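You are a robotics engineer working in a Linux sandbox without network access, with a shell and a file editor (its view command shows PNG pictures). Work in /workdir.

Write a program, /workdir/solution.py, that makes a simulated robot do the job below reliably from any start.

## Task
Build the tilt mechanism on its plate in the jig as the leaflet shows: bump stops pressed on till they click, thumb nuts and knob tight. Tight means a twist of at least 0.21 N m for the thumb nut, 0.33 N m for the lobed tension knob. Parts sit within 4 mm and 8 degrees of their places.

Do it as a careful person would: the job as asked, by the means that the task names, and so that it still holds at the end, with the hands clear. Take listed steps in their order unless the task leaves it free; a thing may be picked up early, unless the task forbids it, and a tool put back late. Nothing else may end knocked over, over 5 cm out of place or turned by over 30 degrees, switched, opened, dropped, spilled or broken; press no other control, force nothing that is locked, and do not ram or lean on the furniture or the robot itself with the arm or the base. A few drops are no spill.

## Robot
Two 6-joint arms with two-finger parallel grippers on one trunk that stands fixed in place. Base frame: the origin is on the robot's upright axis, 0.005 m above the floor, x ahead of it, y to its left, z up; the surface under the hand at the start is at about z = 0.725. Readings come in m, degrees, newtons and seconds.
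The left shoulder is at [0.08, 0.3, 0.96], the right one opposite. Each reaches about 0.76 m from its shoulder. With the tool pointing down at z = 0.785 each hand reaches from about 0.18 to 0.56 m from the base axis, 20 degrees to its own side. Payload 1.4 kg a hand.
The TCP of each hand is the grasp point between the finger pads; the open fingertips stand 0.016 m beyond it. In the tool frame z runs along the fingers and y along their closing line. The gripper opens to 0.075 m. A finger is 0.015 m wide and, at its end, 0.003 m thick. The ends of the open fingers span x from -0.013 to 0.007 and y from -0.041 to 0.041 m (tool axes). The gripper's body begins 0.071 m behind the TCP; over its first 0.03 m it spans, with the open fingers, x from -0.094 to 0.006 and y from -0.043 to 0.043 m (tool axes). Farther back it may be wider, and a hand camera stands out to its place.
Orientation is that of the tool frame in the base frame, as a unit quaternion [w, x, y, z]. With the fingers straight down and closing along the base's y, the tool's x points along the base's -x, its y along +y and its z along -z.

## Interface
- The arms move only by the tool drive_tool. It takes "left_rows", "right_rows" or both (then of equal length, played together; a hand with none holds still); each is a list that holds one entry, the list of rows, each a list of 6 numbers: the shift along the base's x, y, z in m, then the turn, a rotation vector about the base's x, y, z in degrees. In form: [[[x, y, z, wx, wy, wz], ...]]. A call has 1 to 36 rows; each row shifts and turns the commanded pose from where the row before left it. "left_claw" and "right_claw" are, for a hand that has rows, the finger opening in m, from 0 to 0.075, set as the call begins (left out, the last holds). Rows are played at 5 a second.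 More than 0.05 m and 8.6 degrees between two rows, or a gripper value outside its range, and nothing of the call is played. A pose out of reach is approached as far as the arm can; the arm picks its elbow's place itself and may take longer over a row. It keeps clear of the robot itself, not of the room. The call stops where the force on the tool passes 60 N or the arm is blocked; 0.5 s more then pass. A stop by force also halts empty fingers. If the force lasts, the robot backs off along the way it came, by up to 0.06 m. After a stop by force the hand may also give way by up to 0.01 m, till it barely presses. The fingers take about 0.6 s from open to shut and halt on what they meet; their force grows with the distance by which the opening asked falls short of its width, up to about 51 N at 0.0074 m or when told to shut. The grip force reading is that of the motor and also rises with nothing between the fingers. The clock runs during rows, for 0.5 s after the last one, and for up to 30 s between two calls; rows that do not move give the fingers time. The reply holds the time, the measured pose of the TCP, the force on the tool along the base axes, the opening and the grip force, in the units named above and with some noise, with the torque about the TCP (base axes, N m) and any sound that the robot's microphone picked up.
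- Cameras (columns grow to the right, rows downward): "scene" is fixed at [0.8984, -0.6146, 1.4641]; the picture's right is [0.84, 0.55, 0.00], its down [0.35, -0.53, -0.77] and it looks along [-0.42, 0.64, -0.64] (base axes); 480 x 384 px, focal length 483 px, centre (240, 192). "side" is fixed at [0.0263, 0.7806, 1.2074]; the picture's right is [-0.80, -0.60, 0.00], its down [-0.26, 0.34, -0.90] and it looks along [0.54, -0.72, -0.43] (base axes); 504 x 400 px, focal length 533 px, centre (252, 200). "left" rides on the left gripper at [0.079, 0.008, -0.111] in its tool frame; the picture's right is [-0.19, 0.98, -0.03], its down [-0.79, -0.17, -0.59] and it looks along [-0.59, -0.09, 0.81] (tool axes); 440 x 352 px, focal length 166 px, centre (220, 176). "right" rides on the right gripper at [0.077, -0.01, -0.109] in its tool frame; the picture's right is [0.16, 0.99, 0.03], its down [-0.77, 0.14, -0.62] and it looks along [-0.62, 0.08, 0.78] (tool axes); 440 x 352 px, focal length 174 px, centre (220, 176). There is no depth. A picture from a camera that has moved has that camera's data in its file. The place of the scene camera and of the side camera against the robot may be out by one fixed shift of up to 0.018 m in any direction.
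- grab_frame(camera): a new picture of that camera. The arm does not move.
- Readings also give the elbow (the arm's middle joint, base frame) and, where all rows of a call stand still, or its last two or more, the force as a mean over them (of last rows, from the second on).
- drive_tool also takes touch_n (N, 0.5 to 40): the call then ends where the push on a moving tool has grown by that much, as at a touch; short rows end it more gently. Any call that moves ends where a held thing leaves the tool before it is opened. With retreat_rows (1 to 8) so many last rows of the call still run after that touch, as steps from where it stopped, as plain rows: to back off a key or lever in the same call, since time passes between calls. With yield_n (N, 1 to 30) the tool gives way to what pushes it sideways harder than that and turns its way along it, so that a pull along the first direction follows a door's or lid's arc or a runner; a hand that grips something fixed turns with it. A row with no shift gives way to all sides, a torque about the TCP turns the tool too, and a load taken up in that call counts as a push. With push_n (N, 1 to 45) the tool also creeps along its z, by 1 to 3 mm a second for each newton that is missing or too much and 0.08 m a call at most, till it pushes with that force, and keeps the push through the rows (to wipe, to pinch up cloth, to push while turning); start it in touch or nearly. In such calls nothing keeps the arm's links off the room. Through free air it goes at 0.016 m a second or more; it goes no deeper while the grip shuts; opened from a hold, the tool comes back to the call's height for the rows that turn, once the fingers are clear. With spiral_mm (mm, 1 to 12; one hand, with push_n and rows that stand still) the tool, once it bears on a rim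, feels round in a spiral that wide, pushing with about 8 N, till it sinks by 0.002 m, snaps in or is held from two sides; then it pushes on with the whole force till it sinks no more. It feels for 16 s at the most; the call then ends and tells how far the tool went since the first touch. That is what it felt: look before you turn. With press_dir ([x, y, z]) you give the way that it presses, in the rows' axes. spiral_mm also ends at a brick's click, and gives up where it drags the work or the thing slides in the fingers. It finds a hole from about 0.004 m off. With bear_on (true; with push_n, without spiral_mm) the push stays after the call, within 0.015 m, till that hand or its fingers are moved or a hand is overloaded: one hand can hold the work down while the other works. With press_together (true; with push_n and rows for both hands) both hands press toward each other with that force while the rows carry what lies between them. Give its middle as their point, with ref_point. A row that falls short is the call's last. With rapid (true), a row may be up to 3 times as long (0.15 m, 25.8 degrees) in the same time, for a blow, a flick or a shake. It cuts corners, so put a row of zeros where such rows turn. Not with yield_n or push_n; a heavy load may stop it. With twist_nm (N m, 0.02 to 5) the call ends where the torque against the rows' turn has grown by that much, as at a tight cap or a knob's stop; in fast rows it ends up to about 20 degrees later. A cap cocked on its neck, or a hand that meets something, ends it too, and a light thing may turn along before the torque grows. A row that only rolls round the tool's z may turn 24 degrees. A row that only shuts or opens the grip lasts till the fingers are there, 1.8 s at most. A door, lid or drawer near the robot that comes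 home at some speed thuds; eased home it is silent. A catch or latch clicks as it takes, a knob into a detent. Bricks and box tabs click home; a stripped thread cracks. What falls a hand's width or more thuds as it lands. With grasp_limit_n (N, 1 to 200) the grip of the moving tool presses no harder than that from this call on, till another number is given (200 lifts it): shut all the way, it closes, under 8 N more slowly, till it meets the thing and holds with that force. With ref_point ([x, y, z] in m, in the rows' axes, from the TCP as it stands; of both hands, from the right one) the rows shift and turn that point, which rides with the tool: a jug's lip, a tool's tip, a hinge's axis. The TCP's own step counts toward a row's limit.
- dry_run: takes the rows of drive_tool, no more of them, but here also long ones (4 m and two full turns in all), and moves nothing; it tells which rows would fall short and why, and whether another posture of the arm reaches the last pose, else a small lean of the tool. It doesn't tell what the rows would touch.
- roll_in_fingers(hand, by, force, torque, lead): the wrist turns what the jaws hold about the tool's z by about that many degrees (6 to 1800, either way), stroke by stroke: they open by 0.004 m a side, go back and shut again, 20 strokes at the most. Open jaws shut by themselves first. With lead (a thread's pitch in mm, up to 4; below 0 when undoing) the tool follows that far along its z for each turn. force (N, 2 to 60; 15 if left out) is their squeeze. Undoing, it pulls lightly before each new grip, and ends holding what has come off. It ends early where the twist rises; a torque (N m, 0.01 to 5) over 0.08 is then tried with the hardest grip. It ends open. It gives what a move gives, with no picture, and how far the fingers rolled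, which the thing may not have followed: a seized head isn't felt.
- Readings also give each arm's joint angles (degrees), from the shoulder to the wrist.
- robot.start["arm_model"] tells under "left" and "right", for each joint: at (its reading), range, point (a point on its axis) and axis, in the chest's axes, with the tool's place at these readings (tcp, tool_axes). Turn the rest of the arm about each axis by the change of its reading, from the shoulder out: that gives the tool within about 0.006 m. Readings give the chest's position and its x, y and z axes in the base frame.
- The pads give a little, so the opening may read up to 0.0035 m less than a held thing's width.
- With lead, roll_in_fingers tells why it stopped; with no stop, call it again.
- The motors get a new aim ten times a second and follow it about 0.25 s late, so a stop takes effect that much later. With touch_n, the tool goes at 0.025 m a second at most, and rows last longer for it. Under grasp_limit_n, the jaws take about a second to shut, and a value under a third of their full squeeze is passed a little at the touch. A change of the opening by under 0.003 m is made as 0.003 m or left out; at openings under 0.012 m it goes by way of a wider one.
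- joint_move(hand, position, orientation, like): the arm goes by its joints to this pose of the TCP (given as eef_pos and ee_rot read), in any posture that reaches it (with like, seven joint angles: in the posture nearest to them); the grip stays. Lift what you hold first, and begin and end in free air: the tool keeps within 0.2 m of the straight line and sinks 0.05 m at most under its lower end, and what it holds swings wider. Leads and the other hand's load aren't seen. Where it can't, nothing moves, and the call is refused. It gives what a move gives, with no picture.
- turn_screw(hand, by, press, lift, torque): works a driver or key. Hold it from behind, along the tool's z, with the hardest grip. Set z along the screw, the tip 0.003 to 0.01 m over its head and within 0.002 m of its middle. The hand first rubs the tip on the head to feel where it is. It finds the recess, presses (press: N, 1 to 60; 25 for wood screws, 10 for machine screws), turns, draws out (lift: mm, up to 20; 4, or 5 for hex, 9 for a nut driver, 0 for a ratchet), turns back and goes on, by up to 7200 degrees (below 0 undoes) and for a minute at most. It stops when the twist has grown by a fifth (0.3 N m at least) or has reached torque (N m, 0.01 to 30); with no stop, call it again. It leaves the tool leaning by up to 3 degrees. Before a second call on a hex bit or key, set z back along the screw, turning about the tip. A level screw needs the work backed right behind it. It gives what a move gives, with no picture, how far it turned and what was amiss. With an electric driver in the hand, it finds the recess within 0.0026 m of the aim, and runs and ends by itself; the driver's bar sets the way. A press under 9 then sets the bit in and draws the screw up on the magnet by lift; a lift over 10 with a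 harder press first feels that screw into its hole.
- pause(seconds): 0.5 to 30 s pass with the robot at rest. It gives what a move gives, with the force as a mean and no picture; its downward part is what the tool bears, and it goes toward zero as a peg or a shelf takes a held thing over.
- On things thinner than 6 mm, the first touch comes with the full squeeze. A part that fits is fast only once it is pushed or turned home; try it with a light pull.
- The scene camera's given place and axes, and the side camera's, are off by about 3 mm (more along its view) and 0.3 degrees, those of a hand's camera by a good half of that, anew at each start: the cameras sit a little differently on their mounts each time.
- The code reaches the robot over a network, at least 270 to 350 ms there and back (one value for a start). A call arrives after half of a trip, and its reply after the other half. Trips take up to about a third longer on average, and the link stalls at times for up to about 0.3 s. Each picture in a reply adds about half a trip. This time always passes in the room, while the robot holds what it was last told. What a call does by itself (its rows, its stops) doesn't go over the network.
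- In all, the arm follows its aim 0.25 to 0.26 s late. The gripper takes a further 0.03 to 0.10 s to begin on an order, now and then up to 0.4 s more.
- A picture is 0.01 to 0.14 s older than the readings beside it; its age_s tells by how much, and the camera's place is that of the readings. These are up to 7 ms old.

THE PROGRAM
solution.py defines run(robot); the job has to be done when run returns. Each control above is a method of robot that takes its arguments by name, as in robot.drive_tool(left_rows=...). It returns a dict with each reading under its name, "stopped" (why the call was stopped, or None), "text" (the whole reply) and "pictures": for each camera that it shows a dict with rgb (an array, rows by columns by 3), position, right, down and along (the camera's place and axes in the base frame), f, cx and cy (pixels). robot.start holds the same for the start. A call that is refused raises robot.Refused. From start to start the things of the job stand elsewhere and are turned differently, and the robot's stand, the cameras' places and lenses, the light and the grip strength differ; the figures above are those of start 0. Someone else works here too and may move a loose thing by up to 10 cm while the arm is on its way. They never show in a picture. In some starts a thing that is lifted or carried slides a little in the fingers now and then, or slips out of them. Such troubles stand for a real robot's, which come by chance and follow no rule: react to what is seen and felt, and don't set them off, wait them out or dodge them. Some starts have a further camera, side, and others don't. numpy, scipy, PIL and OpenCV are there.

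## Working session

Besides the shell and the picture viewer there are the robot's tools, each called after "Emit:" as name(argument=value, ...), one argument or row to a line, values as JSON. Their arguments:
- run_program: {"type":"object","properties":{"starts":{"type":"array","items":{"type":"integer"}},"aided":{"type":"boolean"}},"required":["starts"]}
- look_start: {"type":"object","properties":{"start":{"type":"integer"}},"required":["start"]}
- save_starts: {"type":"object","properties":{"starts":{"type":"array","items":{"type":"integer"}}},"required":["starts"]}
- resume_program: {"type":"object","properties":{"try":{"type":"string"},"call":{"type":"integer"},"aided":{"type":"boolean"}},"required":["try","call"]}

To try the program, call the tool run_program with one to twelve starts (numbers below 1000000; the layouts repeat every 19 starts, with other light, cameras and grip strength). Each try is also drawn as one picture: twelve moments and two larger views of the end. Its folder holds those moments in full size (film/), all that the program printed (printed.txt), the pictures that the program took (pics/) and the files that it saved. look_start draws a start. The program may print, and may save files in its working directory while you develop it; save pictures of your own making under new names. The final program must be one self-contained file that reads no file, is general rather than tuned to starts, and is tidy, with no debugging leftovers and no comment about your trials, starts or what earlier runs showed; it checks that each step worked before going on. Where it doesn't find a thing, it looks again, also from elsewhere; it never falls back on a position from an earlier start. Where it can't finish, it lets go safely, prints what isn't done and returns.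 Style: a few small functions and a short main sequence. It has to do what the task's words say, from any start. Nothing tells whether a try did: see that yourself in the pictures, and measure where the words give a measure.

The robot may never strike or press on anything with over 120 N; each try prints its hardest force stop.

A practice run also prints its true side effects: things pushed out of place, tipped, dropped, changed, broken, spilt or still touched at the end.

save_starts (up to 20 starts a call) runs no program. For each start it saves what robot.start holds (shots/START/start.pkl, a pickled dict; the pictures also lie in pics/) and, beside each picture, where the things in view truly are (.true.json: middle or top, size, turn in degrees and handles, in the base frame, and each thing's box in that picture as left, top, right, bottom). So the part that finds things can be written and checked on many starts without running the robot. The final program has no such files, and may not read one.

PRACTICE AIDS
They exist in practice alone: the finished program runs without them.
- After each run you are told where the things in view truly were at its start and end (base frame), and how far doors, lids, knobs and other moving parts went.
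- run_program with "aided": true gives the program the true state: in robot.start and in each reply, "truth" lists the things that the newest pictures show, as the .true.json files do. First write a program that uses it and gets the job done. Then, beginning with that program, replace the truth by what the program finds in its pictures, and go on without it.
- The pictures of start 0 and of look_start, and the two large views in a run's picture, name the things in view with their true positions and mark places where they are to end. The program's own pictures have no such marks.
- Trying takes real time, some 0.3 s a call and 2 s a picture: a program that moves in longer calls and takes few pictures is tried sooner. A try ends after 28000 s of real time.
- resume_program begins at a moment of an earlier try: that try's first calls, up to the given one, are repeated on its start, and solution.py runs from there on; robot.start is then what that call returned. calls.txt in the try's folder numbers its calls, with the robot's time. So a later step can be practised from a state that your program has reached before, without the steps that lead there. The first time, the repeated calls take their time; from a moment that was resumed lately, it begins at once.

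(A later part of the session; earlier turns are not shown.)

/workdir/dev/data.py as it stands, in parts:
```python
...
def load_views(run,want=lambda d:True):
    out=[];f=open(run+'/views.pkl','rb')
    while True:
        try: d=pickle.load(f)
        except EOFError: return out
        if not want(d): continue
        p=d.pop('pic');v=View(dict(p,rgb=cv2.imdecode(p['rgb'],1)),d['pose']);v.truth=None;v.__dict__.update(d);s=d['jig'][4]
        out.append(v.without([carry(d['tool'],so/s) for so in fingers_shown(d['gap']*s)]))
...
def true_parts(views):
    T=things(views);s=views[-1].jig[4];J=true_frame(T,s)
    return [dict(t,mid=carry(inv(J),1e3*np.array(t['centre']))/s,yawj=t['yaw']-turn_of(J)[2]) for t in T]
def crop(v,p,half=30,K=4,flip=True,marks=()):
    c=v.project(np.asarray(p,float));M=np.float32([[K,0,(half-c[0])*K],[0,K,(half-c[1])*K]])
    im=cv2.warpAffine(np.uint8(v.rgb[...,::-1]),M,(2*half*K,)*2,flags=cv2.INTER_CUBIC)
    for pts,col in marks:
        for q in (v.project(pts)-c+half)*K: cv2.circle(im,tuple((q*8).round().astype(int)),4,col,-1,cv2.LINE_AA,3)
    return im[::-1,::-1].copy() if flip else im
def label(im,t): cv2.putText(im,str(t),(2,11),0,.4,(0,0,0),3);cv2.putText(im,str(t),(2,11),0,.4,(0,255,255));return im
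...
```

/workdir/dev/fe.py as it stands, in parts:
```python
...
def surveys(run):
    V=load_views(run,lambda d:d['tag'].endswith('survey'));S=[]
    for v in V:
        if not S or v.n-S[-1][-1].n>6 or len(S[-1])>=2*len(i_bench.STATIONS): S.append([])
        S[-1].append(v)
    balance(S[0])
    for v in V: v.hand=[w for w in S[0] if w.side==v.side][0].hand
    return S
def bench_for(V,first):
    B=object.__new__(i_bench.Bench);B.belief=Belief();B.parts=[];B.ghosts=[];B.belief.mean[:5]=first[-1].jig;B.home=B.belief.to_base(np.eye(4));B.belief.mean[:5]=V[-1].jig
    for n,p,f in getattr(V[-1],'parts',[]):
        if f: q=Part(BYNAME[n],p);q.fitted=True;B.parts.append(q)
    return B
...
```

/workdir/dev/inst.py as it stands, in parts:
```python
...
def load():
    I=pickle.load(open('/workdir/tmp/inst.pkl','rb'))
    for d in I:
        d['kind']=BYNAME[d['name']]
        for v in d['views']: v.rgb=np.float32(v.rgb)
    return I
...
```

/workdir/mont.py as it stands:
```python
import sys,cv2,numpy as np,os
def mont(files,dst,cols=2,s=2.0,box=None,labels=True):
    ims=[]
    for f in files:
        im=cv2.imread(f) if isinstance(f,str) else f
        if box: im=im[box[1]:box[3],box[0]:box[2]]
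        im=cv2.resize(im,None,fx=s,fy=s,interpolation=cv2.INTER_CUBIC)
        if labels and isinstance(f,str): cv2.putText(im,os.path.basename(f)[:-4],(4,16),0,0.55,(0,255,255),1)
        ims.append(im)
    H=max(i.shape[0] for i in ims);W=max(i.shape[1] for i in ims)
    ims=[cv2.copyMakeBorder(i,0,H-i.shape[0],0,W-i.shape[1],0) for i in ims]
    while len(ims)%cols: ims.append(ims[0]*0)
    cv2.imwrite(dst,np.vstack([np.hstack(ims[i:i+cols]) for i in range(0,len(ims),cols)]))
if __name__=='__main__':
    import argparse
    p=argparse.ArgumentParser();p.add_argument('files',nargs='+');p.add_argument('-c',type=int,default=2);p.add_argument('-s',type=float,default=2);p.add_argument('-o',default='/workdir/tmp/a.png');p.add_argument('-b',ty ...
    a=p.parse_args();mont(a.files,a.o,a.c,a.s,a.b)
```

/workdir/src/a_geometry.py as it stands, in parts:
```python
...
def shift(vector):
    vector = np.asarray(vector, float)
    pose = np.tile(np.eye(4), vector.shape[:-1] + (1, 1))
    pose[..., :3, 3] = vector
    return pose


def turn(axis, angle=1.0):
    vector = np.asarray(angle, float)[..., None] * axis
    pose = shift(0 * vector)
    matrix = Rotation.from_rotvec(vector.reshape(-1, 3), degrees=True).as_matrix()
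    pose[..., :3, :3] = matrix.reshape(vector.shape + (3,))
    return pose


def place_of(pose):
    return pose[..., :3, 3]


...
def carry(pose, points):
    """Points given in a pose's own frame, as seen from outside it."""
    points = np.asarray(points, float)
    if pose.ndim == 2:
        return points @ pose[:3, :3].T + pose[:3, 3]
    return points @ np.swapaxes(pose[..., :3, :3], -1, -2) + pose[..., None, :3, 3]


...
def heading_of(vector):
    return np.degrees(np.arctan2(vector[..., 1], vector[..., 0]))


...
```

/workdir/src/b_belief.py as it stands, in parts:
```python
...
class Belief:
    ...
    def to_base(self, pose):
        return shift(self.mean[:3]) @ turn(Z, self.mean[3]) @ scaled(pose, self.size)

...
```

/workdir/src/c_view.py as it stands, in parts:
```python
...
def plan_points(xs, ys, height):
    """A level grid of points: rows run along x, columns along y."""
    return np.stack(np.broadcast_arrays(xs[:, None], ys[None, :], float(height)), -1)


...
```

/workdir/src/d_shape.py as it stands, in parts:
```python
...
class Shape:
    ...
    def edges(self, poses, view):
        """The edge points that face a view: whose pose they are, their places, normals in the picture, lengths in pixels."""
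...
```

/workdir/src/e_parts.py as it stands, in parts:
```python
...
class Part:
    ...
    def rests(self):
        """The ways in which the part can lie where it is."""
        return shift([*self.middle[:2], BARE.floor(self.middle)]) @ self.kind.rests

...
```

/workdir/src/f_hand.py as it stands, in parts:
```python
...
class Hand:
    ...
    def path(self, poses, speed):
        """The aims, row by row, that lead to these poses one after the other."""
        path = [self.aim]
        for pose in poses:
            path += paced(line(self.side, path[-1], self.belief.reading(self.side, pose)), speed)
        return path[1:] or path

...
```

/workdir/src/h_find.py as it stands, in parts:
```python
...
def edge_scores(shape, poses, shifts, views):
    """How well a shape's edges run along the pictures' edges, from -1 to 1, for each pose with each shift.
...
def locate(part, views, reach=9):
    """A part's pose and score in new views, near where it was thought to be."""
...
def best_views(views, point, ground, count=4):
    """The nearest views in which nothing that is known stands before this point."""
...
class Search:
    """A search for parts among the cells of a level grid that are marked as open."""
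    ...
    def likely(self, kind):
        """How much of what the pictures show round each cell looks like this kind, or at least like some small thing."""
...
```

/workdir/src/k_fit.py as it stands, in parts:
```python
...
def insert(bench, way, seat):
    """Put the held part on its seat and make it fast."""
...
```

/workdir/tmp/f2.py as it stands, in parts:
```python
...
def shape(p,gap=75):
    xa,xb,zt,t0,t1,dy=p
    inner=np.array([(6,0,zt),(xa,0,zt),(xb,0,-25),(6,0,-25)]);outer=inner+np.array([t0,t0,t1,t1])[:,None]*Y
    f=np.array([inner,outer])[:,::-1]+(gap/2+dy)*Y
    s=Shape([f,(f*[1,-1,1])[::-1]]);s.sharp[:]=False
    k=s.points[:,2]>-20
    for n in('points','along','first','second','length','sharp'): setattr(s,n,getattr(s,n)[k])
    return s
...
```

View /workdir/tmp/a.png

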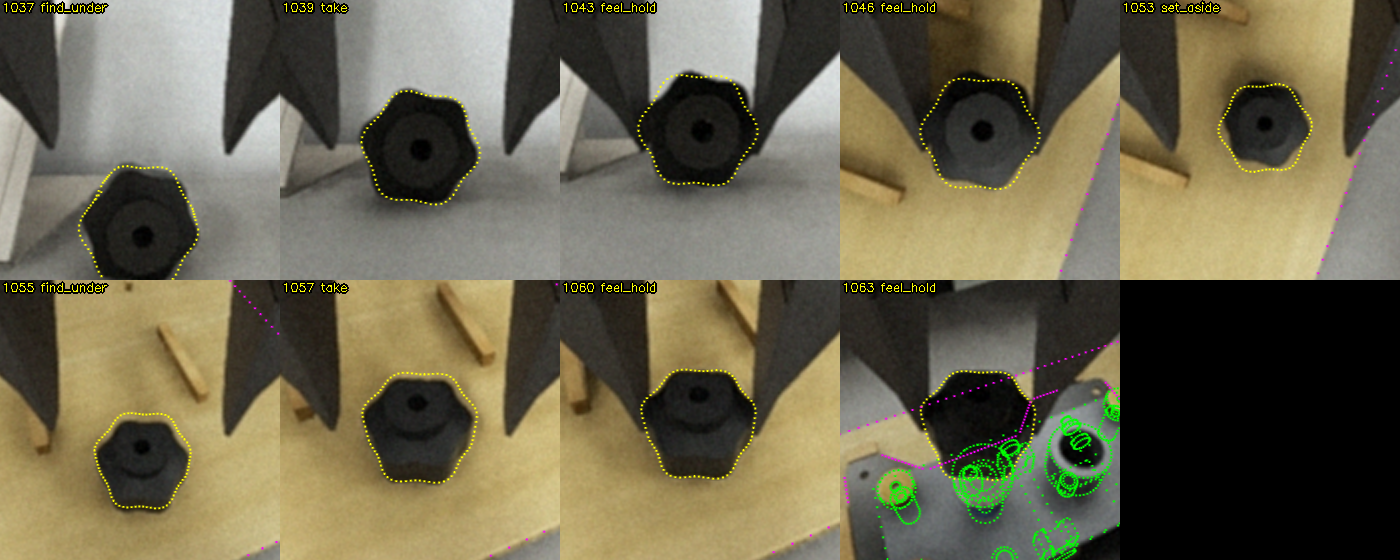

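```bash
cd /workdir && grep -h "found knob" runs/015_start*/log.txt | cut -c12-90 | tr '\n' '|' | sed -E 's/ +/ /g'; cat > tmp/kn.py <<'EOF'
import sys;sys.path.insert(0,'/workdir/dev')
from data import *
ims=[]
for s in (2,12,33,34,35,36):
    V=load_views(f'runs/015_start{s}',lambda d:d['tag'].endswith(('find_under','take')) and sum(f for _,_,f in d['parts'])==(18 if s<19 else 8))
    for v in V[:2]:
        p=[p for n,p,f in v.parts if n=='tension knob'][0]
        ims.append(label(np.uint8(255*(crop(v,carry(p,KNOB.middle),45,2)/255)**.5),f'{s} {v.n}'))
for s in (5,13):
    V=load_views(f'runs/015_start{s}',lambda d:d['n']<290);p=[p for n,p,f in V[-1].parts if n=='tension knob'][0];m=carry(p,KNOB.middle)
    for v in best_views([v for v in V if 150<v.n and 'survey' in v.tag],m,BARE,6): ims.append(label(np.uint8(255*(crop(v,m,30,3)/255)**.5),f'{s} {v.n}'))
mont(ims,'tmp/a.png',6,1)
EOF
python3 tmp/kn.py
```

```text
 found knob[ 153.6 -306.2 16.7] t1 h13 s0.89| found knob[ 153.6 -306.8 17.3] t1 h13 s0.89| found knob[ 153.5 -170.2 16.8] t1 h13 s0.87| found knob[ 153.4 -169.3 17. ] t2 h13 s0.88| found knob[ 153.4 -156.9 17.9] t2 h13 s0.88| found knob[153.2 151.1 16. ] t3 h13 s0.88| found knob[153.5 217.2 16.9] t1 h14 s0.79| found knob[ 196.8 -250.5 5.9] t5 h-3 s0.88| found knob[ 311.1 -264. 5. ] t1 h50 s0.88| found knob[ 251.8 -264.4 2. ] t1 h3 s0.84| found knob[ 252. -264. 1.7] t1 h0 s0.85| found knob[ 435.5 -325.3 3.7] t1 h20 s0.75| found knob[ 434.3 -325.1 3.7] t1 h35 s0.67| found knob[ 404. -356.7 1.4] t1 h3 s0.86| found knob[ 398.5 -365.1 2.2] t1 h-2 s0.86| found knob[ 393.5 -370.2 2.4] t1 h60 s0.83| found knob[ 179.5 -267.5 16.7] t2 h6 s0.89| found knob[ 180. -266.2 16.6] t2 h7 s0.86| found knob[-103.9 -176.9 17.1] t0 h15 s0.87| found knob[-103.3 -177.5 16.8] t1 h15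 s0.91| found knob[ -93.5 -180. 17.1] t1 h62 s0.86| found knob[ -92.9 -179.9 16.7] t1 h2 s0.90| found knob[ 145.4 -346.3 16.8] t1 h25 s0.89| found knob[ 145.5 -346.2 16.8] t2 h23 s0.89| found knob[ 145.7 -346.3 16.4] t3 h24 s0.88| found knob[ 146. -347.1 16.5] t2 h24 s0.87| found knob[ 150.6 -343.7 16.8] t1 h1 s0.90| found knob[ 150.6 -342.9 15.7] t3 h61 s0.77| found knob[ 222.6 -270.1 10. ] t89 h-178 s0.76| found knob[ 335.3 -199.8 9.4] t90 h-171 s0.76| found knob[ 155.5 -296.1 16.4] t2 h48 s0.89| found knob[ 156. -296.1 15.9] t3 h48 s0.89| found knob[ 155.3 -296. 16.1] t2 h48 s0.62| found knob[ 155.4 -296.4 16.4] t1 h-12 s0.74| found knob[ 155.6 -296.2 16.4] t0 h47 s0.68| found knob[ 155.6 -296.4 16. ] t1 h48 s0.62| found knob[ 155.4 -296.4 16.2] t2 h48 s0.75| found knob[ 155.4 -296.3 15.9] t1 h-13 s0.68| found knob[ 155.4 -296.1 15.5] t1 h47 s0.77|
```

View /workdir/tmp/a.png

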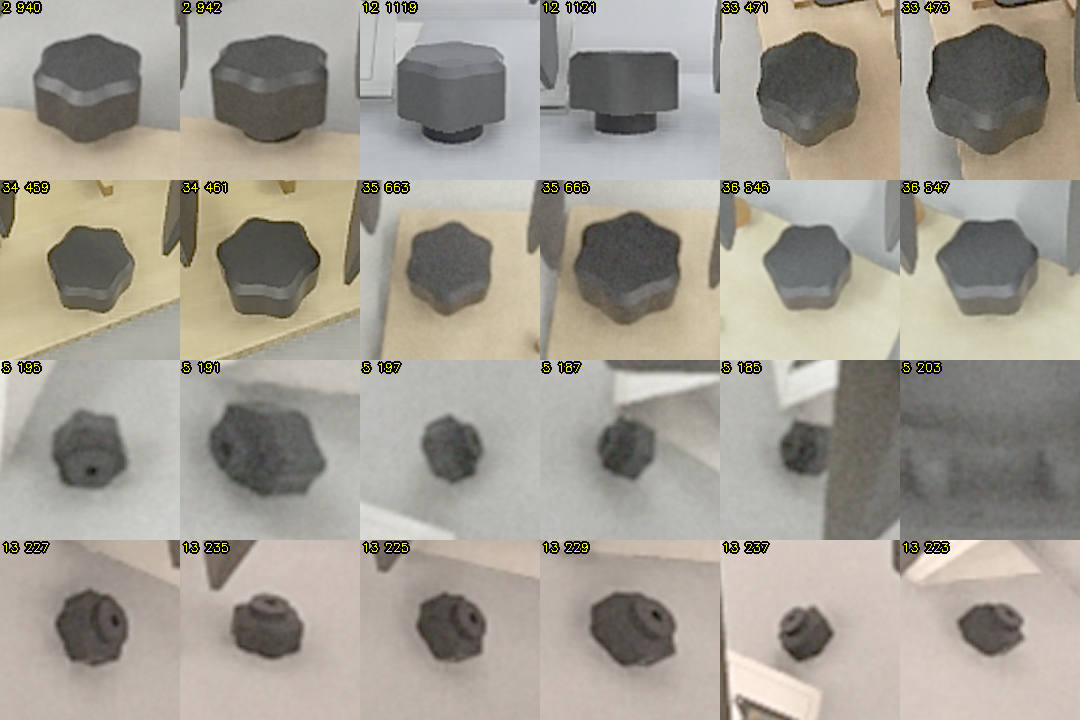

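View /workdir/runs/015_start13/film.png

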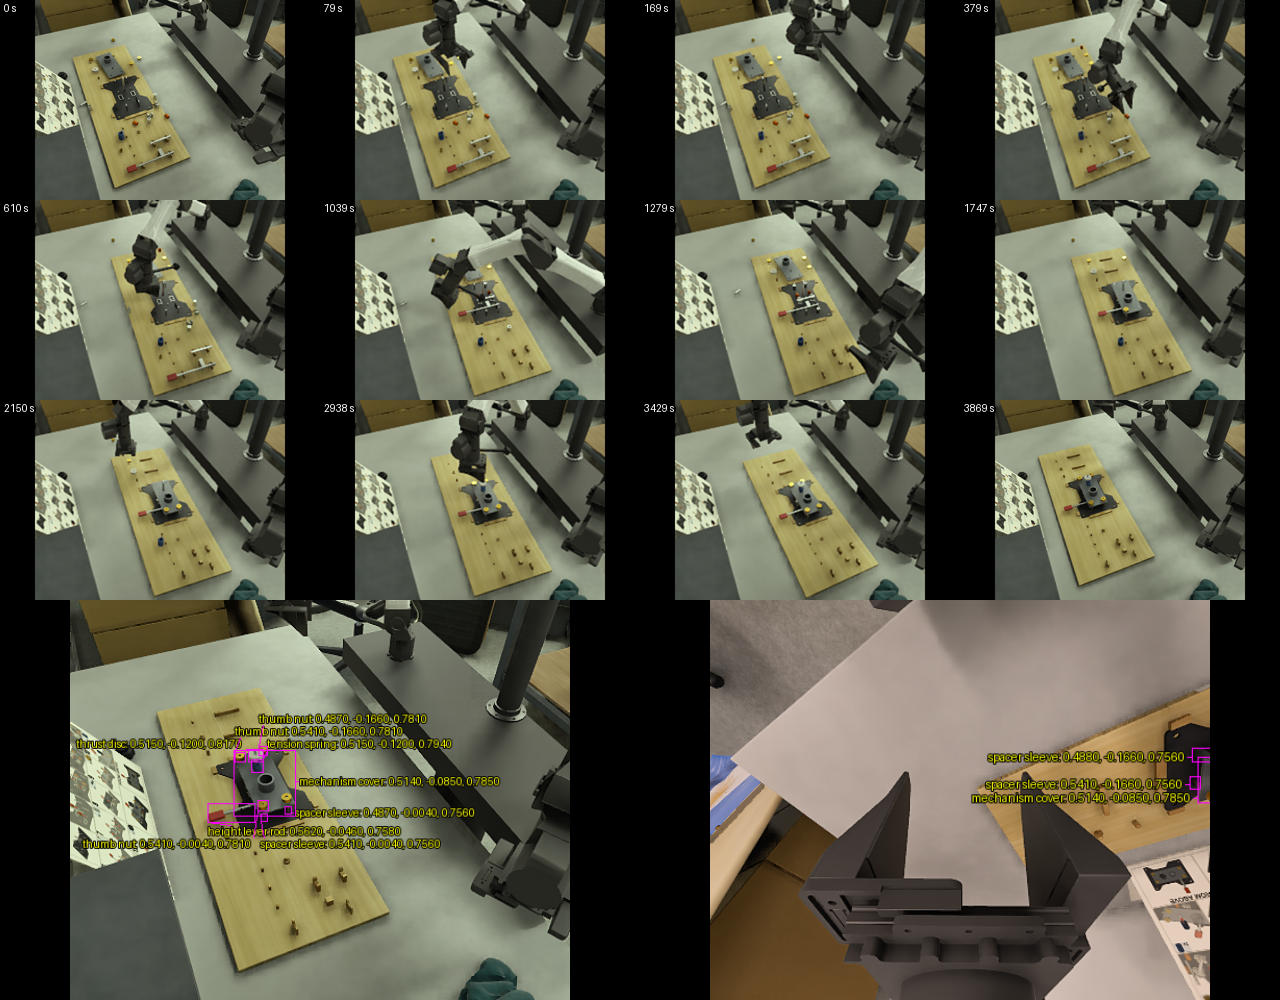

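```bash
cd /workdir && cat > tmp/far.py <<'EOF'
import sys,json;sys.path.insert(0,'/workdir/dev')
from data import *
rr=lambda c:min(norm((c-SHOULDER[s])[:2]) for s in SHOULDER)
for i in range(19):
    T={}
    for f in glob.glob(f'shots/{i}/pics/*.true.json'):
        d=json.load(open(f));d=d if isinstance(d,list) else d.get('things',d)
        for t in d: T[t['name'],tuple(t['centre'])]=t
    o=[f"{n.split()[-1]} r{rr(1e3*np.array(c)):.0f} t{t['tilt']}" for (n,c),t in T.items() if rr(1e3*np.array(c))>650 or 8<t['tilt']<80 and 'pin' not in n or 100<t['tilt']<170]
    for run in sorted(glob.glob('runs/01[0-5]_start*'))[::-1]:
        if int(run.split('start')[-1])%19==i and os.path.exists(run+'/ck_survey.pkl'):
            L=[l for l in open(run+'/log.txt')];import re
            j=[l for l in L if ' jig ' in l];k=[l for l in L if 'found knob' in l]
            if j and k:
                j=np.array(re.findall(r'-?[\d.]+',j[0])[2:7],float);k=np.array(re.findall(r'-?[\d.]+',k[0])[2:6],float)
                o.append('knob r%.0f z%.0f t%.0f'%(rr(carry(shift(j[:3])@turn(Z,j[3]),k[:3]*j[4])),k[2],k[3]));break
    print(i,'; '.join(o))
EOF
python3 tmp/far.py; dev/lg 015_start9 556 572 "FAILED|move_part|> take"; grep -E "found sleeve|confirms sleeve" runs/015_start9/log.txt | cut -c1-80 | sed -E 's/ +/ /g' | awk '$1==62||$1==339||$1>600&&$1<790'
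```

```text
0 spring r685 t0; knob r687 z16 t2
1 sleeve r690 t0; sleeve r679 t0; knob r639 z17 t1
2 spring r657 t0; knob r672 z17 t2
3 knob r518 z16 t0
4 nut r420 t34; knob r619 z16 t1
5 sleeve r665 t0; knob r669 z10 t89
6 spring r656 t0; knob r382 z17 t1
7 sleeve r678 t0; spring r663 t0; stop r399 t138; knob r309 z17 t0
8 stop r673 t90; knob r503 z16 t2
9 sleeve r694 t90; spring r682 t0; knob r615 z16 t2
10 bush r476 t35; sleeve r673 t0; spring r690 t0; knob r696 z5 t7
11 knob r598 z17 t1
12 knob r682 z6 t5
13 sleeve r684 t0; sleeve r690 t90; knob r730 z2 t1
14 knob r379 z17 t0
15 knob r406 z17 t1
16 sleeve r679 t90; knob r603 z17 t1
17 knob r602 z17 t1
18 knob r566 z17 t1
 556 1160 look 198 [-0.6 -0.74 0.46 0.06 0.2 -0.06]
 556 1160 FITTED Seat(spacer sleeve [28 -80 4]) seen 0.39 [0.2 0.7 0.3 1.3 -0.2 0.1]
 556 1160 > fit Seat(spacer sleeve [-28 88 4])
 556 1160 < plan (Way(left c6.9 w14 at[-13 356 20] lean-20 hd-270 ->[-81 223 1] t11) False)
 557 1162 l cross 1r [28 -78.4 96.5] err [0.8 2.2 -1.6 0.1 0.2 0.2] F [-9 8 -1] gap 37.6 
 558 1167 l glide 19r [-9.8 357.2 62.6] err [2.5 1 2.7 0 -0.2 0.1] F [1 0 1] gap 32.4 
 559 1167 look 59 [0.69 -0.19 0.26 0.02 -0.06 -0.11]
 559 1167 < locate (0.51 [-20.5 333.3 6.9] t86.6)
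 559 1167 < plan (Way(left c4.1 w14 at[-20 336 18] lean50 hd89 ->[-65 191 30] t177) False)
 560 1173 l glide 19r [-21.1 336.7 56.5] err [-0.6 0.5 -1 -0.2 0 0] F [1 -1 1] gap 32.4 
 561 1173 look 45 [-0.76 -2.29 0.23 -0.09 -0.01 -0.16]
 561 1173 < locate (0.35 [2.9 338 7.1] t90.0)
 561 1173 < plan (Way(left c10.2 w14 at[-25 340 18] lean56 hd-4 ->[-28 88 4] t0) True)
 562 1181 l glide 23r [-23.9 341.4 58.2] err [0.7 1.6 0.5 -0.1 0.3 0.4] F [0 0 1] gap 37.6 
 563 1181 look 92 [0.56 0.1 0.18 0.1 -0.07 -0.22]
 563 1181 < locate (0.42 [-19.2 362.7 6.4] t89.8)
 563 1181 < plan (Way(left c14.4 w14 at[-24 336 17] lean54 hd81 ->[-28 88 4] t0) True)
 564 1188 l glide 22r [-23.7 335.4 54.4] err [0 -0.2 -2.4 -0.1 0.3 -0.1] F [-3 3 0] gap 25.9 
 565 1188 look 53 [-2.21 -0.75 0.32 -0.02 0.07 -0.26]
 565 1188 < locate (0.46 [-28 342.6 7.2] t89.0)
 565 1188 < plan (Way(left c14.4 w14 at[-26 342 18] lean56 hd-10 ->[-28 88 34] t180) True)
 566 1196 l glide 23r [-26.6 343.3 56.6] err [-1 1.1 -1.1 -0.2 0.5 0.4] F [0 -1 0] gap 37.6 
 567 1196 look 92 [-0.29 -0.37 0.1 0.11 -0.05 -0.06]
 567 1196 < locate (0.40 [-24.8 332.6 6.6] t89.9)
 567 1196 < plan (Way(left c16.8 w14 at[-24 335 17] lean54 hd74 ->[-28 88 34] t180) True)
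 568 1203 l glide 21r [-24.6 335.8 55.2] err [-0.6 0.8 -1.8 -0.3 -0.2 0] F [0 1 -0] gap 32.4 
 569 1203 look 50 [-1.78 0.14 0.22 0.01 0.08 -0.19]
 569 1203 < locate (0.49 [2.4 339.2 8] t91.3)
 569 1203 < plan (Way(left c1.9 w30 at[-13 342 20] lean-12 hd-107 ->[-74 234 7] t90) False)
 570 1213 l glide 33r [-11.4 341.9 59.8] err [1.2 -0.2 -0.5 0.3 -0.1 0.2] F [-1 0 -0] gap 48.5 
 571 1213 look 115 [-0.42 -0.99 0.04 0.07 0.01 0.04]
 571 1213 < locate (0.21 [-5.4 320.5 7] t89.8)
 571 1213 > survey 
 62 126 found sleeve[ 95.2 300.5 15. ] t0 h2 s0.70
 62 126 found sleeve[155.2 308.9 15.1] t1 h-4 s0.70
 62 126 found sleeve[160.1 195.4 14.9] t0 h1 s0.68
 339 689 found sleeve[155.6 308.8 15.5] t1 h4 s0.68
 339 689 found sleeve[ 95.7 300.3 15.4] t1 h0 s0.67
 339 689 found sleeve[160.4 195. 14.8] t1 h-1 s0.58
 339 689 found sleeve[-12.5 347.2 7.3] t89 h90 s0.46
 631 1332 found sleeve[155.6 309.1 15.6] t0 h-2 s0.64
 713 1493 found sleeve[ 162.3 -384.3 6.9] t91 h88 s0.43
```

```bash
cd /workdir && cat dev/cu.py; cat > tmp/sl.py <<'EOF'
import sys;sys.path.insert(0,'/workdir/dev')
from fe import *
ims=[]
for s,ks in ((9,(0,2,3)),(13,(0,2)),(35,(0,1))):
    S=surveys(f'runs/015_start{s}')
    for k in ks:
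        V=S[k];t=[t for t in true_parts(V) if t['name']=='spacer sleeve' and t['tilt']>60]
        if not t:
            c={9:[719,-82,742],13:[727,-125,733],35:[706,-101,733]}[s];j=V[-1].jig;m=carry(inv(shift(j[:3])@turn(Z,j[3])),c)/j[4]
        else: m=t[0]['mid']
        c={9:[719,-82,742],13:[727,-125,733],35:[706,-101,733]}[s];j=V[-1].jig;m=carry(inv(shift(j[:3])@turn(Z,j[3])),c)/j[4]
        W=best_views(V,m+5*Z,BARE)
        sc,p=locate(Part(SLEEVE,shift([*m[:2],-12])@SLEEVE.rests[3]),W);mid=carry(p,SLEEVE.middle)
        B=bench_for(V,S[0]);h=carry(inv(B.home),carry(B.belief.to_base(np.eye(4)),mid*j[4]))/j[4]
        cells=plan_points(mid[0]+np.arange(-30,31,3),mid[1]+np.arange(-30,31,3),0);se=Search(V,cells,np.ones((21,21),bool))
        print(s,k,m.round(),mid.round(),'home',h.round(),'score %.2f raw %.2f'%(sc,edge_scores(SLEEVE.shape,p[None],np.zeros((1,3)),W)[0,0]),'hd',heading_of(p[:3,2]).round(),'likely',se.likely(SLEEVE)[7:14,7:14].max().round(2))
        ims+=[label(crop(v,mid,25,4),f'{s} {k} {v.n}') for v in W]
mont(ims,'tmp/a.png',8,1)
EOF
python3 tmp/sl.py
```

```text
"cu.py RUN:k:x,y,z[:half] ... : nearest survey views of a point"
import sys;sys.path.insert(0,'/workdir/dev')
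from fe import *
ims=[];N=int(os.environ.get('N',5))
for a in sys.argv[1:]:
    run,k,p,*h=a.split(':');V=surveys('/workdir/runs/'+run)[int(k)];p=np.array(eval(p),float);h=int(h[0]) if h else 30
    W=best_views(V,p,BARE,N)
    for v in (W+W[-1:]*N)[:N]: ims.append(label(crop(v,p,h,120//h),'%s %d d%.0f'%(run[4:],v.n,norm(place_of(v.pose)-p))))
mont(ims,'/workdir/tmp/a.png',N,1)
9 0 [211. -36.  -9.] [210. -44.  -5.] home [210. -44.  -5.] score 0.21 raw 0.21 hd 100.0 likely 0.76
9 2 [346. -58.  -6.] [345. -63.  -5.] home [209. -41.  -8.] score 0.16 raw 0.16 hd 99.0 likely 0.78
9 3 [347. -59.  -5.] [346. -70.  -5.] home [209. -46.  -9.] score 0.18 raw 0.18 hd 93.0 likely 0.78
13 0 [192. -32.  -9.] [194. -41.  -4.] home [194. -41.  -4.] score 0.28 raw 0.28 hd 101.0 likely 0.83
13 2 [352. -97.  -6.] [ 362. -107.   -5.] home [200. -44.  -8.] score 0.59 raw 0.59 hd 26.0 likely 0.8
35 0 [206.  -0. -10.] [206.  -2.  -4.] home [206.  -2.  -4.] score 0.49 raw 0.49 hd -5.0 likely 0.84
35 1 [204.   0.  -8.] [206.  -3.  -4.] home [207.  -3.  -7.] score 0.51 raw 0.51 hd -5.0 likely 0.81
```

View /workdir/tmp/a.png

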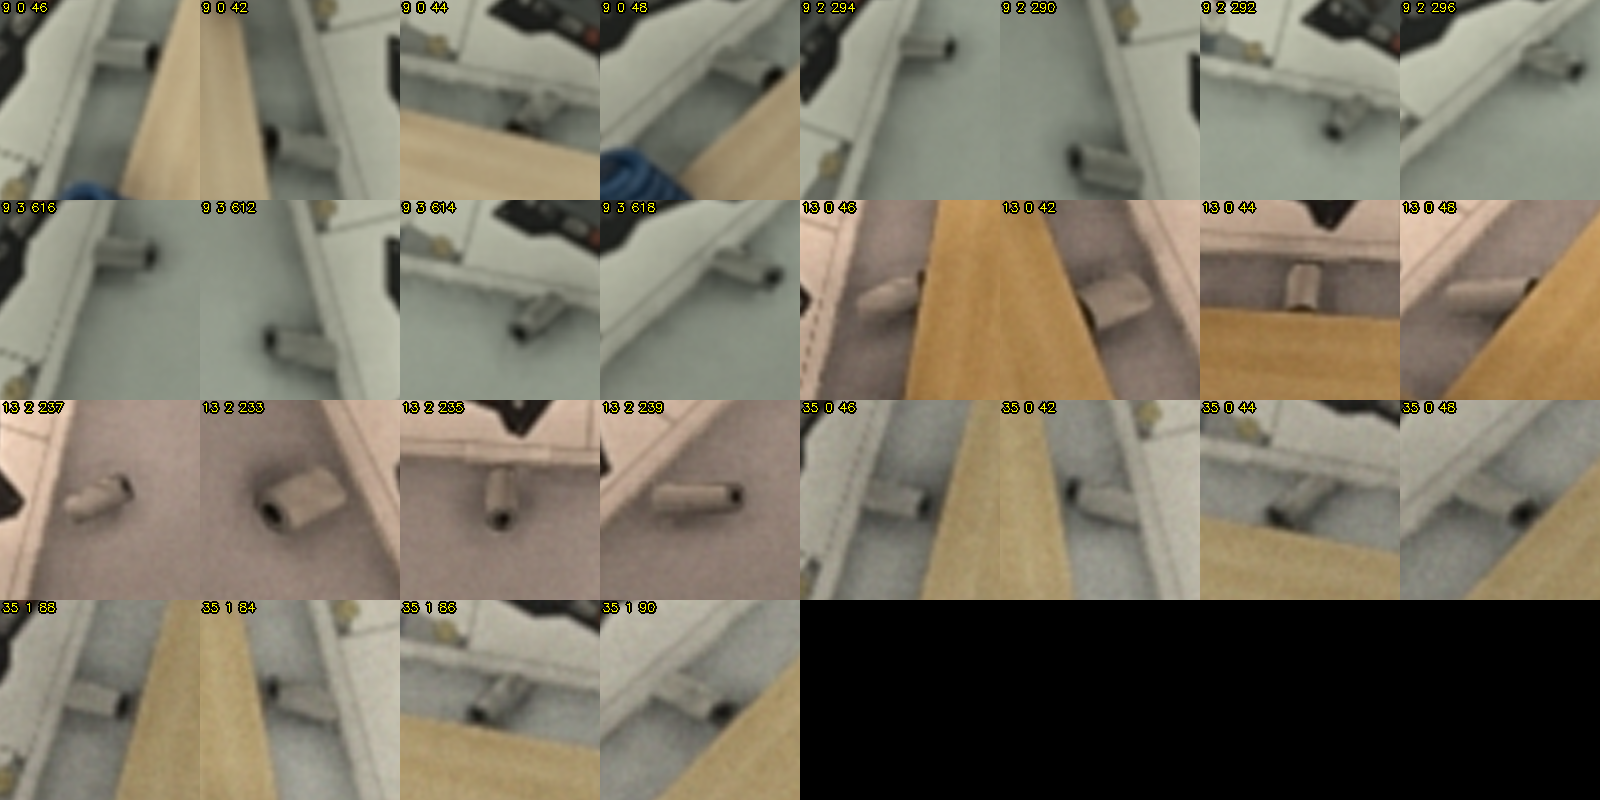

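```bash
cd /workdir && sed -i 's/SLEEVE.rests\[3\]),W)/SLEEVE.rests[3]),W,22)/' tmp/sl.py && python3 tmp/sl.py; grep -E "> confirms|< locate|< confirms" runs/015_start9/log.txt | grep -A2 "> confirms" | grep -v "^--" | sed -E 's/ +/ /g' | cut -d' ' -f2,4- | paste - - - | cut -c1-170 | head -40
```

```text
9 0 [211. -36.  -9.] [194. -24.  -5.] home [194. -24.  -5.] score 0.24 raw 0.24 hd 90.0 likely 0.71
9 2 [346. -58.  -6.] [335. -81.  -5.] home [197. -58.  -8.] score 0.19 raw 0.19 hd 6.0 likely 0.78
9 3 [347. -59.  -5.] [354. -72.  -5.] home [217. -50.  -9.] score 0.17 raw 0.17 hd 58.0 likely 0.77
13 0 [192. -32.  -9.] [197. -42.  -5.] home [197. -42.  -5.] score 0.28 raw 0.28 hd 19.0 likely 0.83
13 2 [352. -97.  -6.] [ 362. -108.   -5.] home [200. -44.  -8.] score 0.58 raw 0.58 hd 26.0 likely 0.8
35 0 [206.  -0. -10.] [206.  -2.  -4.] home [206.  -2.  -4.] score 0.49 raw 0.49 hd -5.0 likely 0.84
35 1 [204.   0.  -8.] [206.  -3.  -5.] home [207.  -3.  -7.] score 0.51 raw 0.50 hd -5.0 likely 0.81
54 > confirms sleeve[203.9 -67.9 -5.6] t89 h1 s0.41	56 < locate (0.36 [200.8 -54.2 -4.8] t90.8)	56 < confirms False
56 > confirms sleeve[ 39.2 -387.8 8.1] t86 h95 s0.36	58 < locate (0.33 [ 35.2 -396.4 7.1] t90.0)	58 < confirms False
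58 > confirms sleeve[-127.8 3. -3.7] t89 h89 s0.32	60 < locate (0.26 [-121.6 -8.8 -5. ] t90.1)	60 < confirms False
60 > confirms sleeve[ 162.3 -387. 7.5] t88 h98 s0.32	62 < locate (0.26 [ 151. -397.9 7.1] t90.1)	62 < confirms False
115 > confirms sleeve[203.3 -67.8 -5. ] t89 h0 s0.42	118 < locate (0.35 [201.8 -53.7 -4.9] t90.1)	118 < confirms False
118 > confirms sleeve[ 41.1 -387.4 7.7] t87 h96 s0.38	120 < locate (0.38 [ 38.7 -395.1 7.1] t90.5)	120 < confirms False
120 > confirms sleeve[ 239.9 -258.8 -4.1] t87 h100 s0.37	122 < locate (0.34 [ 245. -276.6 -4.5] t90.2)	122 < confirms False
122 > confirms sleeve[ 160.8 -386.9 7.5] t88 h97 s0.33	124 < locate (0.20 [ 152.8 -397.7 7.1] t90.8)	124 < confirms False
329 > confirms bush[ -94.8 -381.7 11.1] t2 h66 s0.45	332 < locate (0.54 [ -95.6 -381.1 0.1] t0.7)	332 < confirms True
332 > confirms sleeve[341.7 -94.2 -4.9] t89 h7 s0.46	334 < locate (0.34 [ 340.2 -101. -4.8] t89.4)	334 < confirms False
334 > confirms sleeve[ 401.4 -279.7 -4. ] t87 h105 s0.40	336 < locate (0.34 [ 409.6 -297.3 -4.6] t90.4)	336 < confirms False
336 > confirms sleeve[ -9.6 349.5 7.1] t89 h93 s0.40	339 < locate (0.46 [-12.4 332.2 7.1] t89.3)	339 < confirms True
624 > confirms sleeve[340.9 -89.9 -5.8] t91 h27 s0.47	626 < locate (0.21 [338.6 -98.8 -5. ] t90.0)	626 < confirms False
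626 > confirms sleeve[ 401.3 -279.4 -3.9] t86 h107 s0.34	628 < locate (0.32 [ 409.1 -296.8 -4.6] t90.4)	628 < confirms False
628 > confirms sleeve[ -78.2 -104.9 8. ] t94 h90 s0.31	631 < locate (0.27 [ -56.4 -105. 11.3] t90.4)	631 < confirms False
707 > confirms sleeve[341.5 -94.4 -4.7] t89 h9 s0.46	709 < locate (0.19 [ 338.8 -102.7 -5. ] t89.1)	709 < confirms False
709 > confirms sleeve[ 401.3 -279.8 -3.7] t87 h106 s0.38	711 < locate (0.32 [ 409.1 -296.7 -4.7] t90.3)	711 < confirms False
711 > confirms sleeve[ 171.8 -389.6 6.9] t89 h89 s0.31	713 < locate (0.43 [ 161.9 -399.3 7.1] t91.0)	713 < confirms True
770 > confirms sleeve[341.3 -94.6 -4.5] t88 h6 s0.48	773 < locate (0.28 [ 339.6 -101.4 -4.9] t89.1)	773 < confirms False
773 > confirms sleeve[ 401.1 -280.5 -3.9] t87 h104 s0.39	775 < locate (0.32 [ 406.9 -297.2 -4.4] t89.0)	775 < confirms False
775 > confirms sleeve[169.5 32. 6.2] t91 h96 s0.37	778 < locate (0.20 [167.3 18.5 7. ] t90.3)	778 < confirms False
778 > confirms sleeve[168.5 -20.7 6. ] t91 h92 s0.35	780 < locate (0.25 [163.9 -37.8 6.9] t90.3)	780 < confirms False
833 > confirms sleeve[342.3 -94.4 -5.2] t90 h5 s0.47	835 < locate (0.27 [337.1 -93.4 -4.9] t89.9)	835 < confirms False
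835 > confirms sleeve[ 400.9 -279.7 -3.6] t86 h108 s0.39	837 < locate (0.35 [ 410.2 -297.5 -4.4] t90.1)	837 < confirms False
837 > confirms sleeve[ 172.4 -389.7 6.4] t90 h89 s0.32	839 < locate (0.45 [ 162.1 -399.3 7.1] t91.0)	839 < confirms True
896 > confirms sleeve[341.4 -94.6 -4.8] t89 h6 s0.46	899 < locate (0.20 [335.7 -92.7 -4.6] t90.6)	899 < confirms False
899 > confirms sleeve[ 401. -280.1 -4. ] t87 h107 s0.37	901 < locate (0.35 [ 410.1 -296.7 -4.5] t90.2)	901 < confirms False
901 > confirms sleeve[168.2 -20.9 6.4] t91 h90 s0.31	904 < locate (0.25 [164.6 -38.2 6.5] t91.5)	904 < confirms False
904 > confirms sleeve[90.7 75.4 7.6] t88 h91 s0.31	906 < locate (0.16 [90.9 57.1 7. ] t87.3)	906 < confirms False
959 > confirms sleeve[341.4 -94.2 -4.5] t88 h8 s0.49	961 < locate (0.20 [ 339.3 -102.8 -5. ] t88.5)	961 < confirms False
961 > confirms sleeve[ 402. -280.1 -4.1] t88 h105 s0.39	963 < locate (0.34 [ 410.2 -297.1 -4.6] t90.4)	963 < confirms False
963 > confirms sleeve[13.1 23.3 8.3] t92 h87 s0.39	966 < locate (0.23 [13.2 14.4 10.9] t88.0)	966 < confirms False
966 > confirms sleeve[170.1 32. 6.7] t90 h92 s0.35	969 < locate (0.10 [170.7 17. 7.1] t90.3)	969 < confirms False
```

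```bash
cd /workdir && cat > tmp/sl2.py <<'EOF'
import sys;sys.path.insert(0,'/workdir/dev')
from data import *
ims=[]
def show(run,ns,mid,hd):
    for v in load_views('runs/'+run,lambda d:d['n'] in ns):
        p=shift(mid)@turn(Z,hd)@ON_SIDE@shift(-SLEEVE.middle)
        ims.append(label(crop(v,mid,30,4,marks=[(SLEEVE.shape.edges(p[None],v)[1],(0,255,255))]),f'{run[9:]} {v.n} a{v.agree} d{norm(place_of(v.pose)-mid):.0f}'))
show('015_start9',(334,626,709,773,835,899),[341.5,-94.4,-5],7)
show('015_start9',(290,294),[341.5,-94.4,-5],7)
show('015_start9',(336,628),[401.4,-279.7,-5],105)
show('015_start9',(339,),[-12.5,347.2,7.3],90)
show('015_start9',(713,),[162.3,-384.3,7],88)
show('015_start35',(229,231,290,292,294,296),[206,-2,-5],-5)
mont(ims,'tmp/a.png',6,1)
EOF
python3 tmp/sl2.py; dev/lg 015_start35 226 312 "FAILED|move_part|> take|found|go |land|cross"; dev/lg 015_start13 549 552
```

```text
 226 499 look 62 [0.71 -0.51 -0.01 0 -0.01 0.02]
 226 499 < locate (0.50 [-64.8 -368.5 0.1] t0.4)
 226 499 < plan (Way(left c7.6 w30 at[154 384 19] lean28 hd19 ->[-21 230 7] t90) False)
 228 509 l glide 20r [154 384.3 58.3] err [-0.4 0.6 -0.9 0.1 0.1 0] F [-6 0 0] gap 43.1 
 229 509 look 32 [0.27 -0.99 -0.03 -0.05 0.02 -0.03]
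 229 509 < locate (0.42 [159.3 362.8 7.3] t88.2)
 229 509 < plan (Way(left c7.2 w14 at[149 391 16] lean58 hd-52 ->[-35 234 0] t2) False)
 230 516 l glide 19r [149.3 392.1 55.1] err [0.3 1.1 -0.8 0.1 0 0] F [1 0 0] gap 26.1 
 231 516 look 139 [-0.36 -1.42 -0.39 0 0.06 -0.13]
 231 516 < locate (0.17 [151.4 391.5 -0.5] t0.8)
 231 516 > survey 
 284 603 > confirms sleeve[174.6 -104 15.8] t1 h-1 s0.52
 286 629 < locate (0.47 [175.3 -104.3 0] t0.3)
 286 629 < confirms True
 286 629 > confirms sleeve[206 -1.7 -3.8] t87 h-5 s0.49
 288 632 < locate (0.44 [192.2 -0.1 -5.2] t89.2)
 288 632 < confirms True
 288 632 jig [512.62 -100.93 740.55 0.08 0.94]
 288 632 < plan (Way(right c6.5 w14 at[196 -5 6] lean48 hd15 ->[-80 -307 31] t173) False)
 289 636 r glide 9r [193.4 -2.8 38.1] err [-2.2 1.7 -7.5 -0.1 0.4 0.1] F [-8 -2 1] gap 37.8 
 290 636 look 46 [-0.41 0.08 -0.28 -0.02 0.04 0.08]
 290 636 < locate (0.36 [205.4 15.9 -4.5] t91.5)
 290 636 < plan (Way(right c6.9 w30 at[202 0 6] lean48 hd8 ->[-106 -40 7] t90) False)
 291 640 r glide 7r [205.5 1.5 55.8] err [3.8 1.5 9.6 0.4 -0.7 0] F [-1 -1 0] gap 53.7 
 292 640 look 33 [0.59 0.02 0.27 0.01 -0.04 0.01]
 292 640 < locate (0.42 [192.8 -1.2 -5.2] t89.5)
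 292 640 < plan (Way(right c11.4 w14 at[196 -6 6] lean48 hd14 ->[-79 -304 31] t173) False)
 293 644 r glide 7r [195.3 -4.8 44.5] err [-0.8 0.9 -1.1 0 0.1 0.2] F [2 1 1] gap 37.8 
 294 644 look 40 [-0.13 0.01 -0.07 0 0.01 0.01]
 294 644 < locate (0.29 [193 -0.6 -5.3] t88.4)
 295 648 r glide 10r [194.7 -4.6 11.2] err [-1.6 0.6 -0.5 -0.1 0.1 -0.1] F [-3 -1 -0] gap 37.8 
 296 648 look 41 [-0.36 -0.04 -0.25 -0.01 0.03 0]
 297 651 r glide 7r [197.9 -5.2 5.5] err [0.4 -0.3 -0.1 0.2 -0.1 0] F [4 2 -0] gap 37.8 
 299 653 look 37 [0.17 0.21 -0.04 -0.02 0 0.22]
 299 653 hold moved [-0.1 0.1 0 0 -0.1 0]
 300 657 r glide 11r [196.7 -5.8 29.9] err [-0.9 0.2 -0.4 -0.1 0.2 0] F [13 4 -3] gap 11.8 part [194.1 -6.4 18.7] t88.7 
 300 657 > set_aside Way(right c11.4 w14 at[196 -6 6] lean48 hd14 ->[-79 -304 31] t173)
 301 664 r glide 30r [-85.8 -313.3 44.7] err [-0.8 -0.1 0.7 -0.2 -0.3 -0.1] F [0 0 -0] gap 11.8 part [-80 -303.6 46.3] t173.5 
 302 664 look 64 [0.44 -0.32 0.07 -0.02 -0.04 0.15]
 302 664 hold moved [-0.6 -0.2 0 0 0.9 -0.2]
 303 667 r glide 7r [-84.1 -313.4 34.5] err [0.4 -0.5 0.9 -0.1 -0.1 -0.4] F [1 -1 0] gap 11.8 part [-78.7 -304 35.5] t173.4 
 309 675 look 87 [0.41 -0.24 -0.3 0.02 0.03 0.05]
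 309 675 < locate (0.54 [-81.2 -306.4 30] t179.5)
 309 675 > slide_jig ([398 0 0])
 311 687 r glide 42r [-2 -30.6 117.7] err [-1.8 1 -2.3 0.4 0.4 0.1] F [0 0 0] gap 32.0 
 312 687 look 204 [-0.26 0.77 -0.03 -0.07 0.1 -0.07]
 549 1216 look 123 [-0.49 -0.17 0.14 0.03 0.02 -0.03]
 549 1216 < move_part True
 549 1216 FITTED Seat(spacer sleeve [-28 88 4]) seen 0.48 [-0.3 -0.2 1.7 0.8 -1 -0.2]
 549 1216 > fit Seat(spacer sleeve [28 88 4])
 549 1216 > move_part sleeve[361.5 -107.6 -4.9] t90 h25 s0.55 Seat(spacer sleeve [28 88 4])
 549 1216 < plan (Way(right c4.4 w14 at[350 -113 4] lean54 hd25 ->[-95 -65 30] t180) False)
 549 1216 > take Way(right c4.4 w14 at[350 -113 4] lean54 hd25 ->[-95 -65 30] t180) sleeve[361.5 -107.6 -4.9] t90 h25 s0.55
 550 1221 l cross 12r [-165.4 428.3 193.8] err [3 -2.3 -2.3 0.3 -0.3 -0.2] F [-1 -1 -1] gap 37.7 
 551 1226 r glide 24r [352.1 -111.4 45.1] err [1.9 1.5 0.9 0.2 -0.1 0.2] F [-6 -1 -0] gap 38.1 
 552 1226 look 0 [0 0 0 0 0 0]
 552 1226 < locate (0.13 [361.2 -117.6 -4.1] t87.4)
 552 1226 ! FAILED find_under the spacer sleeve is not where it was
 552 1226 ! FAILED take the spacer sleeve is not where it was
 552 1226 < move_part True
 552 1226 > survey 
```

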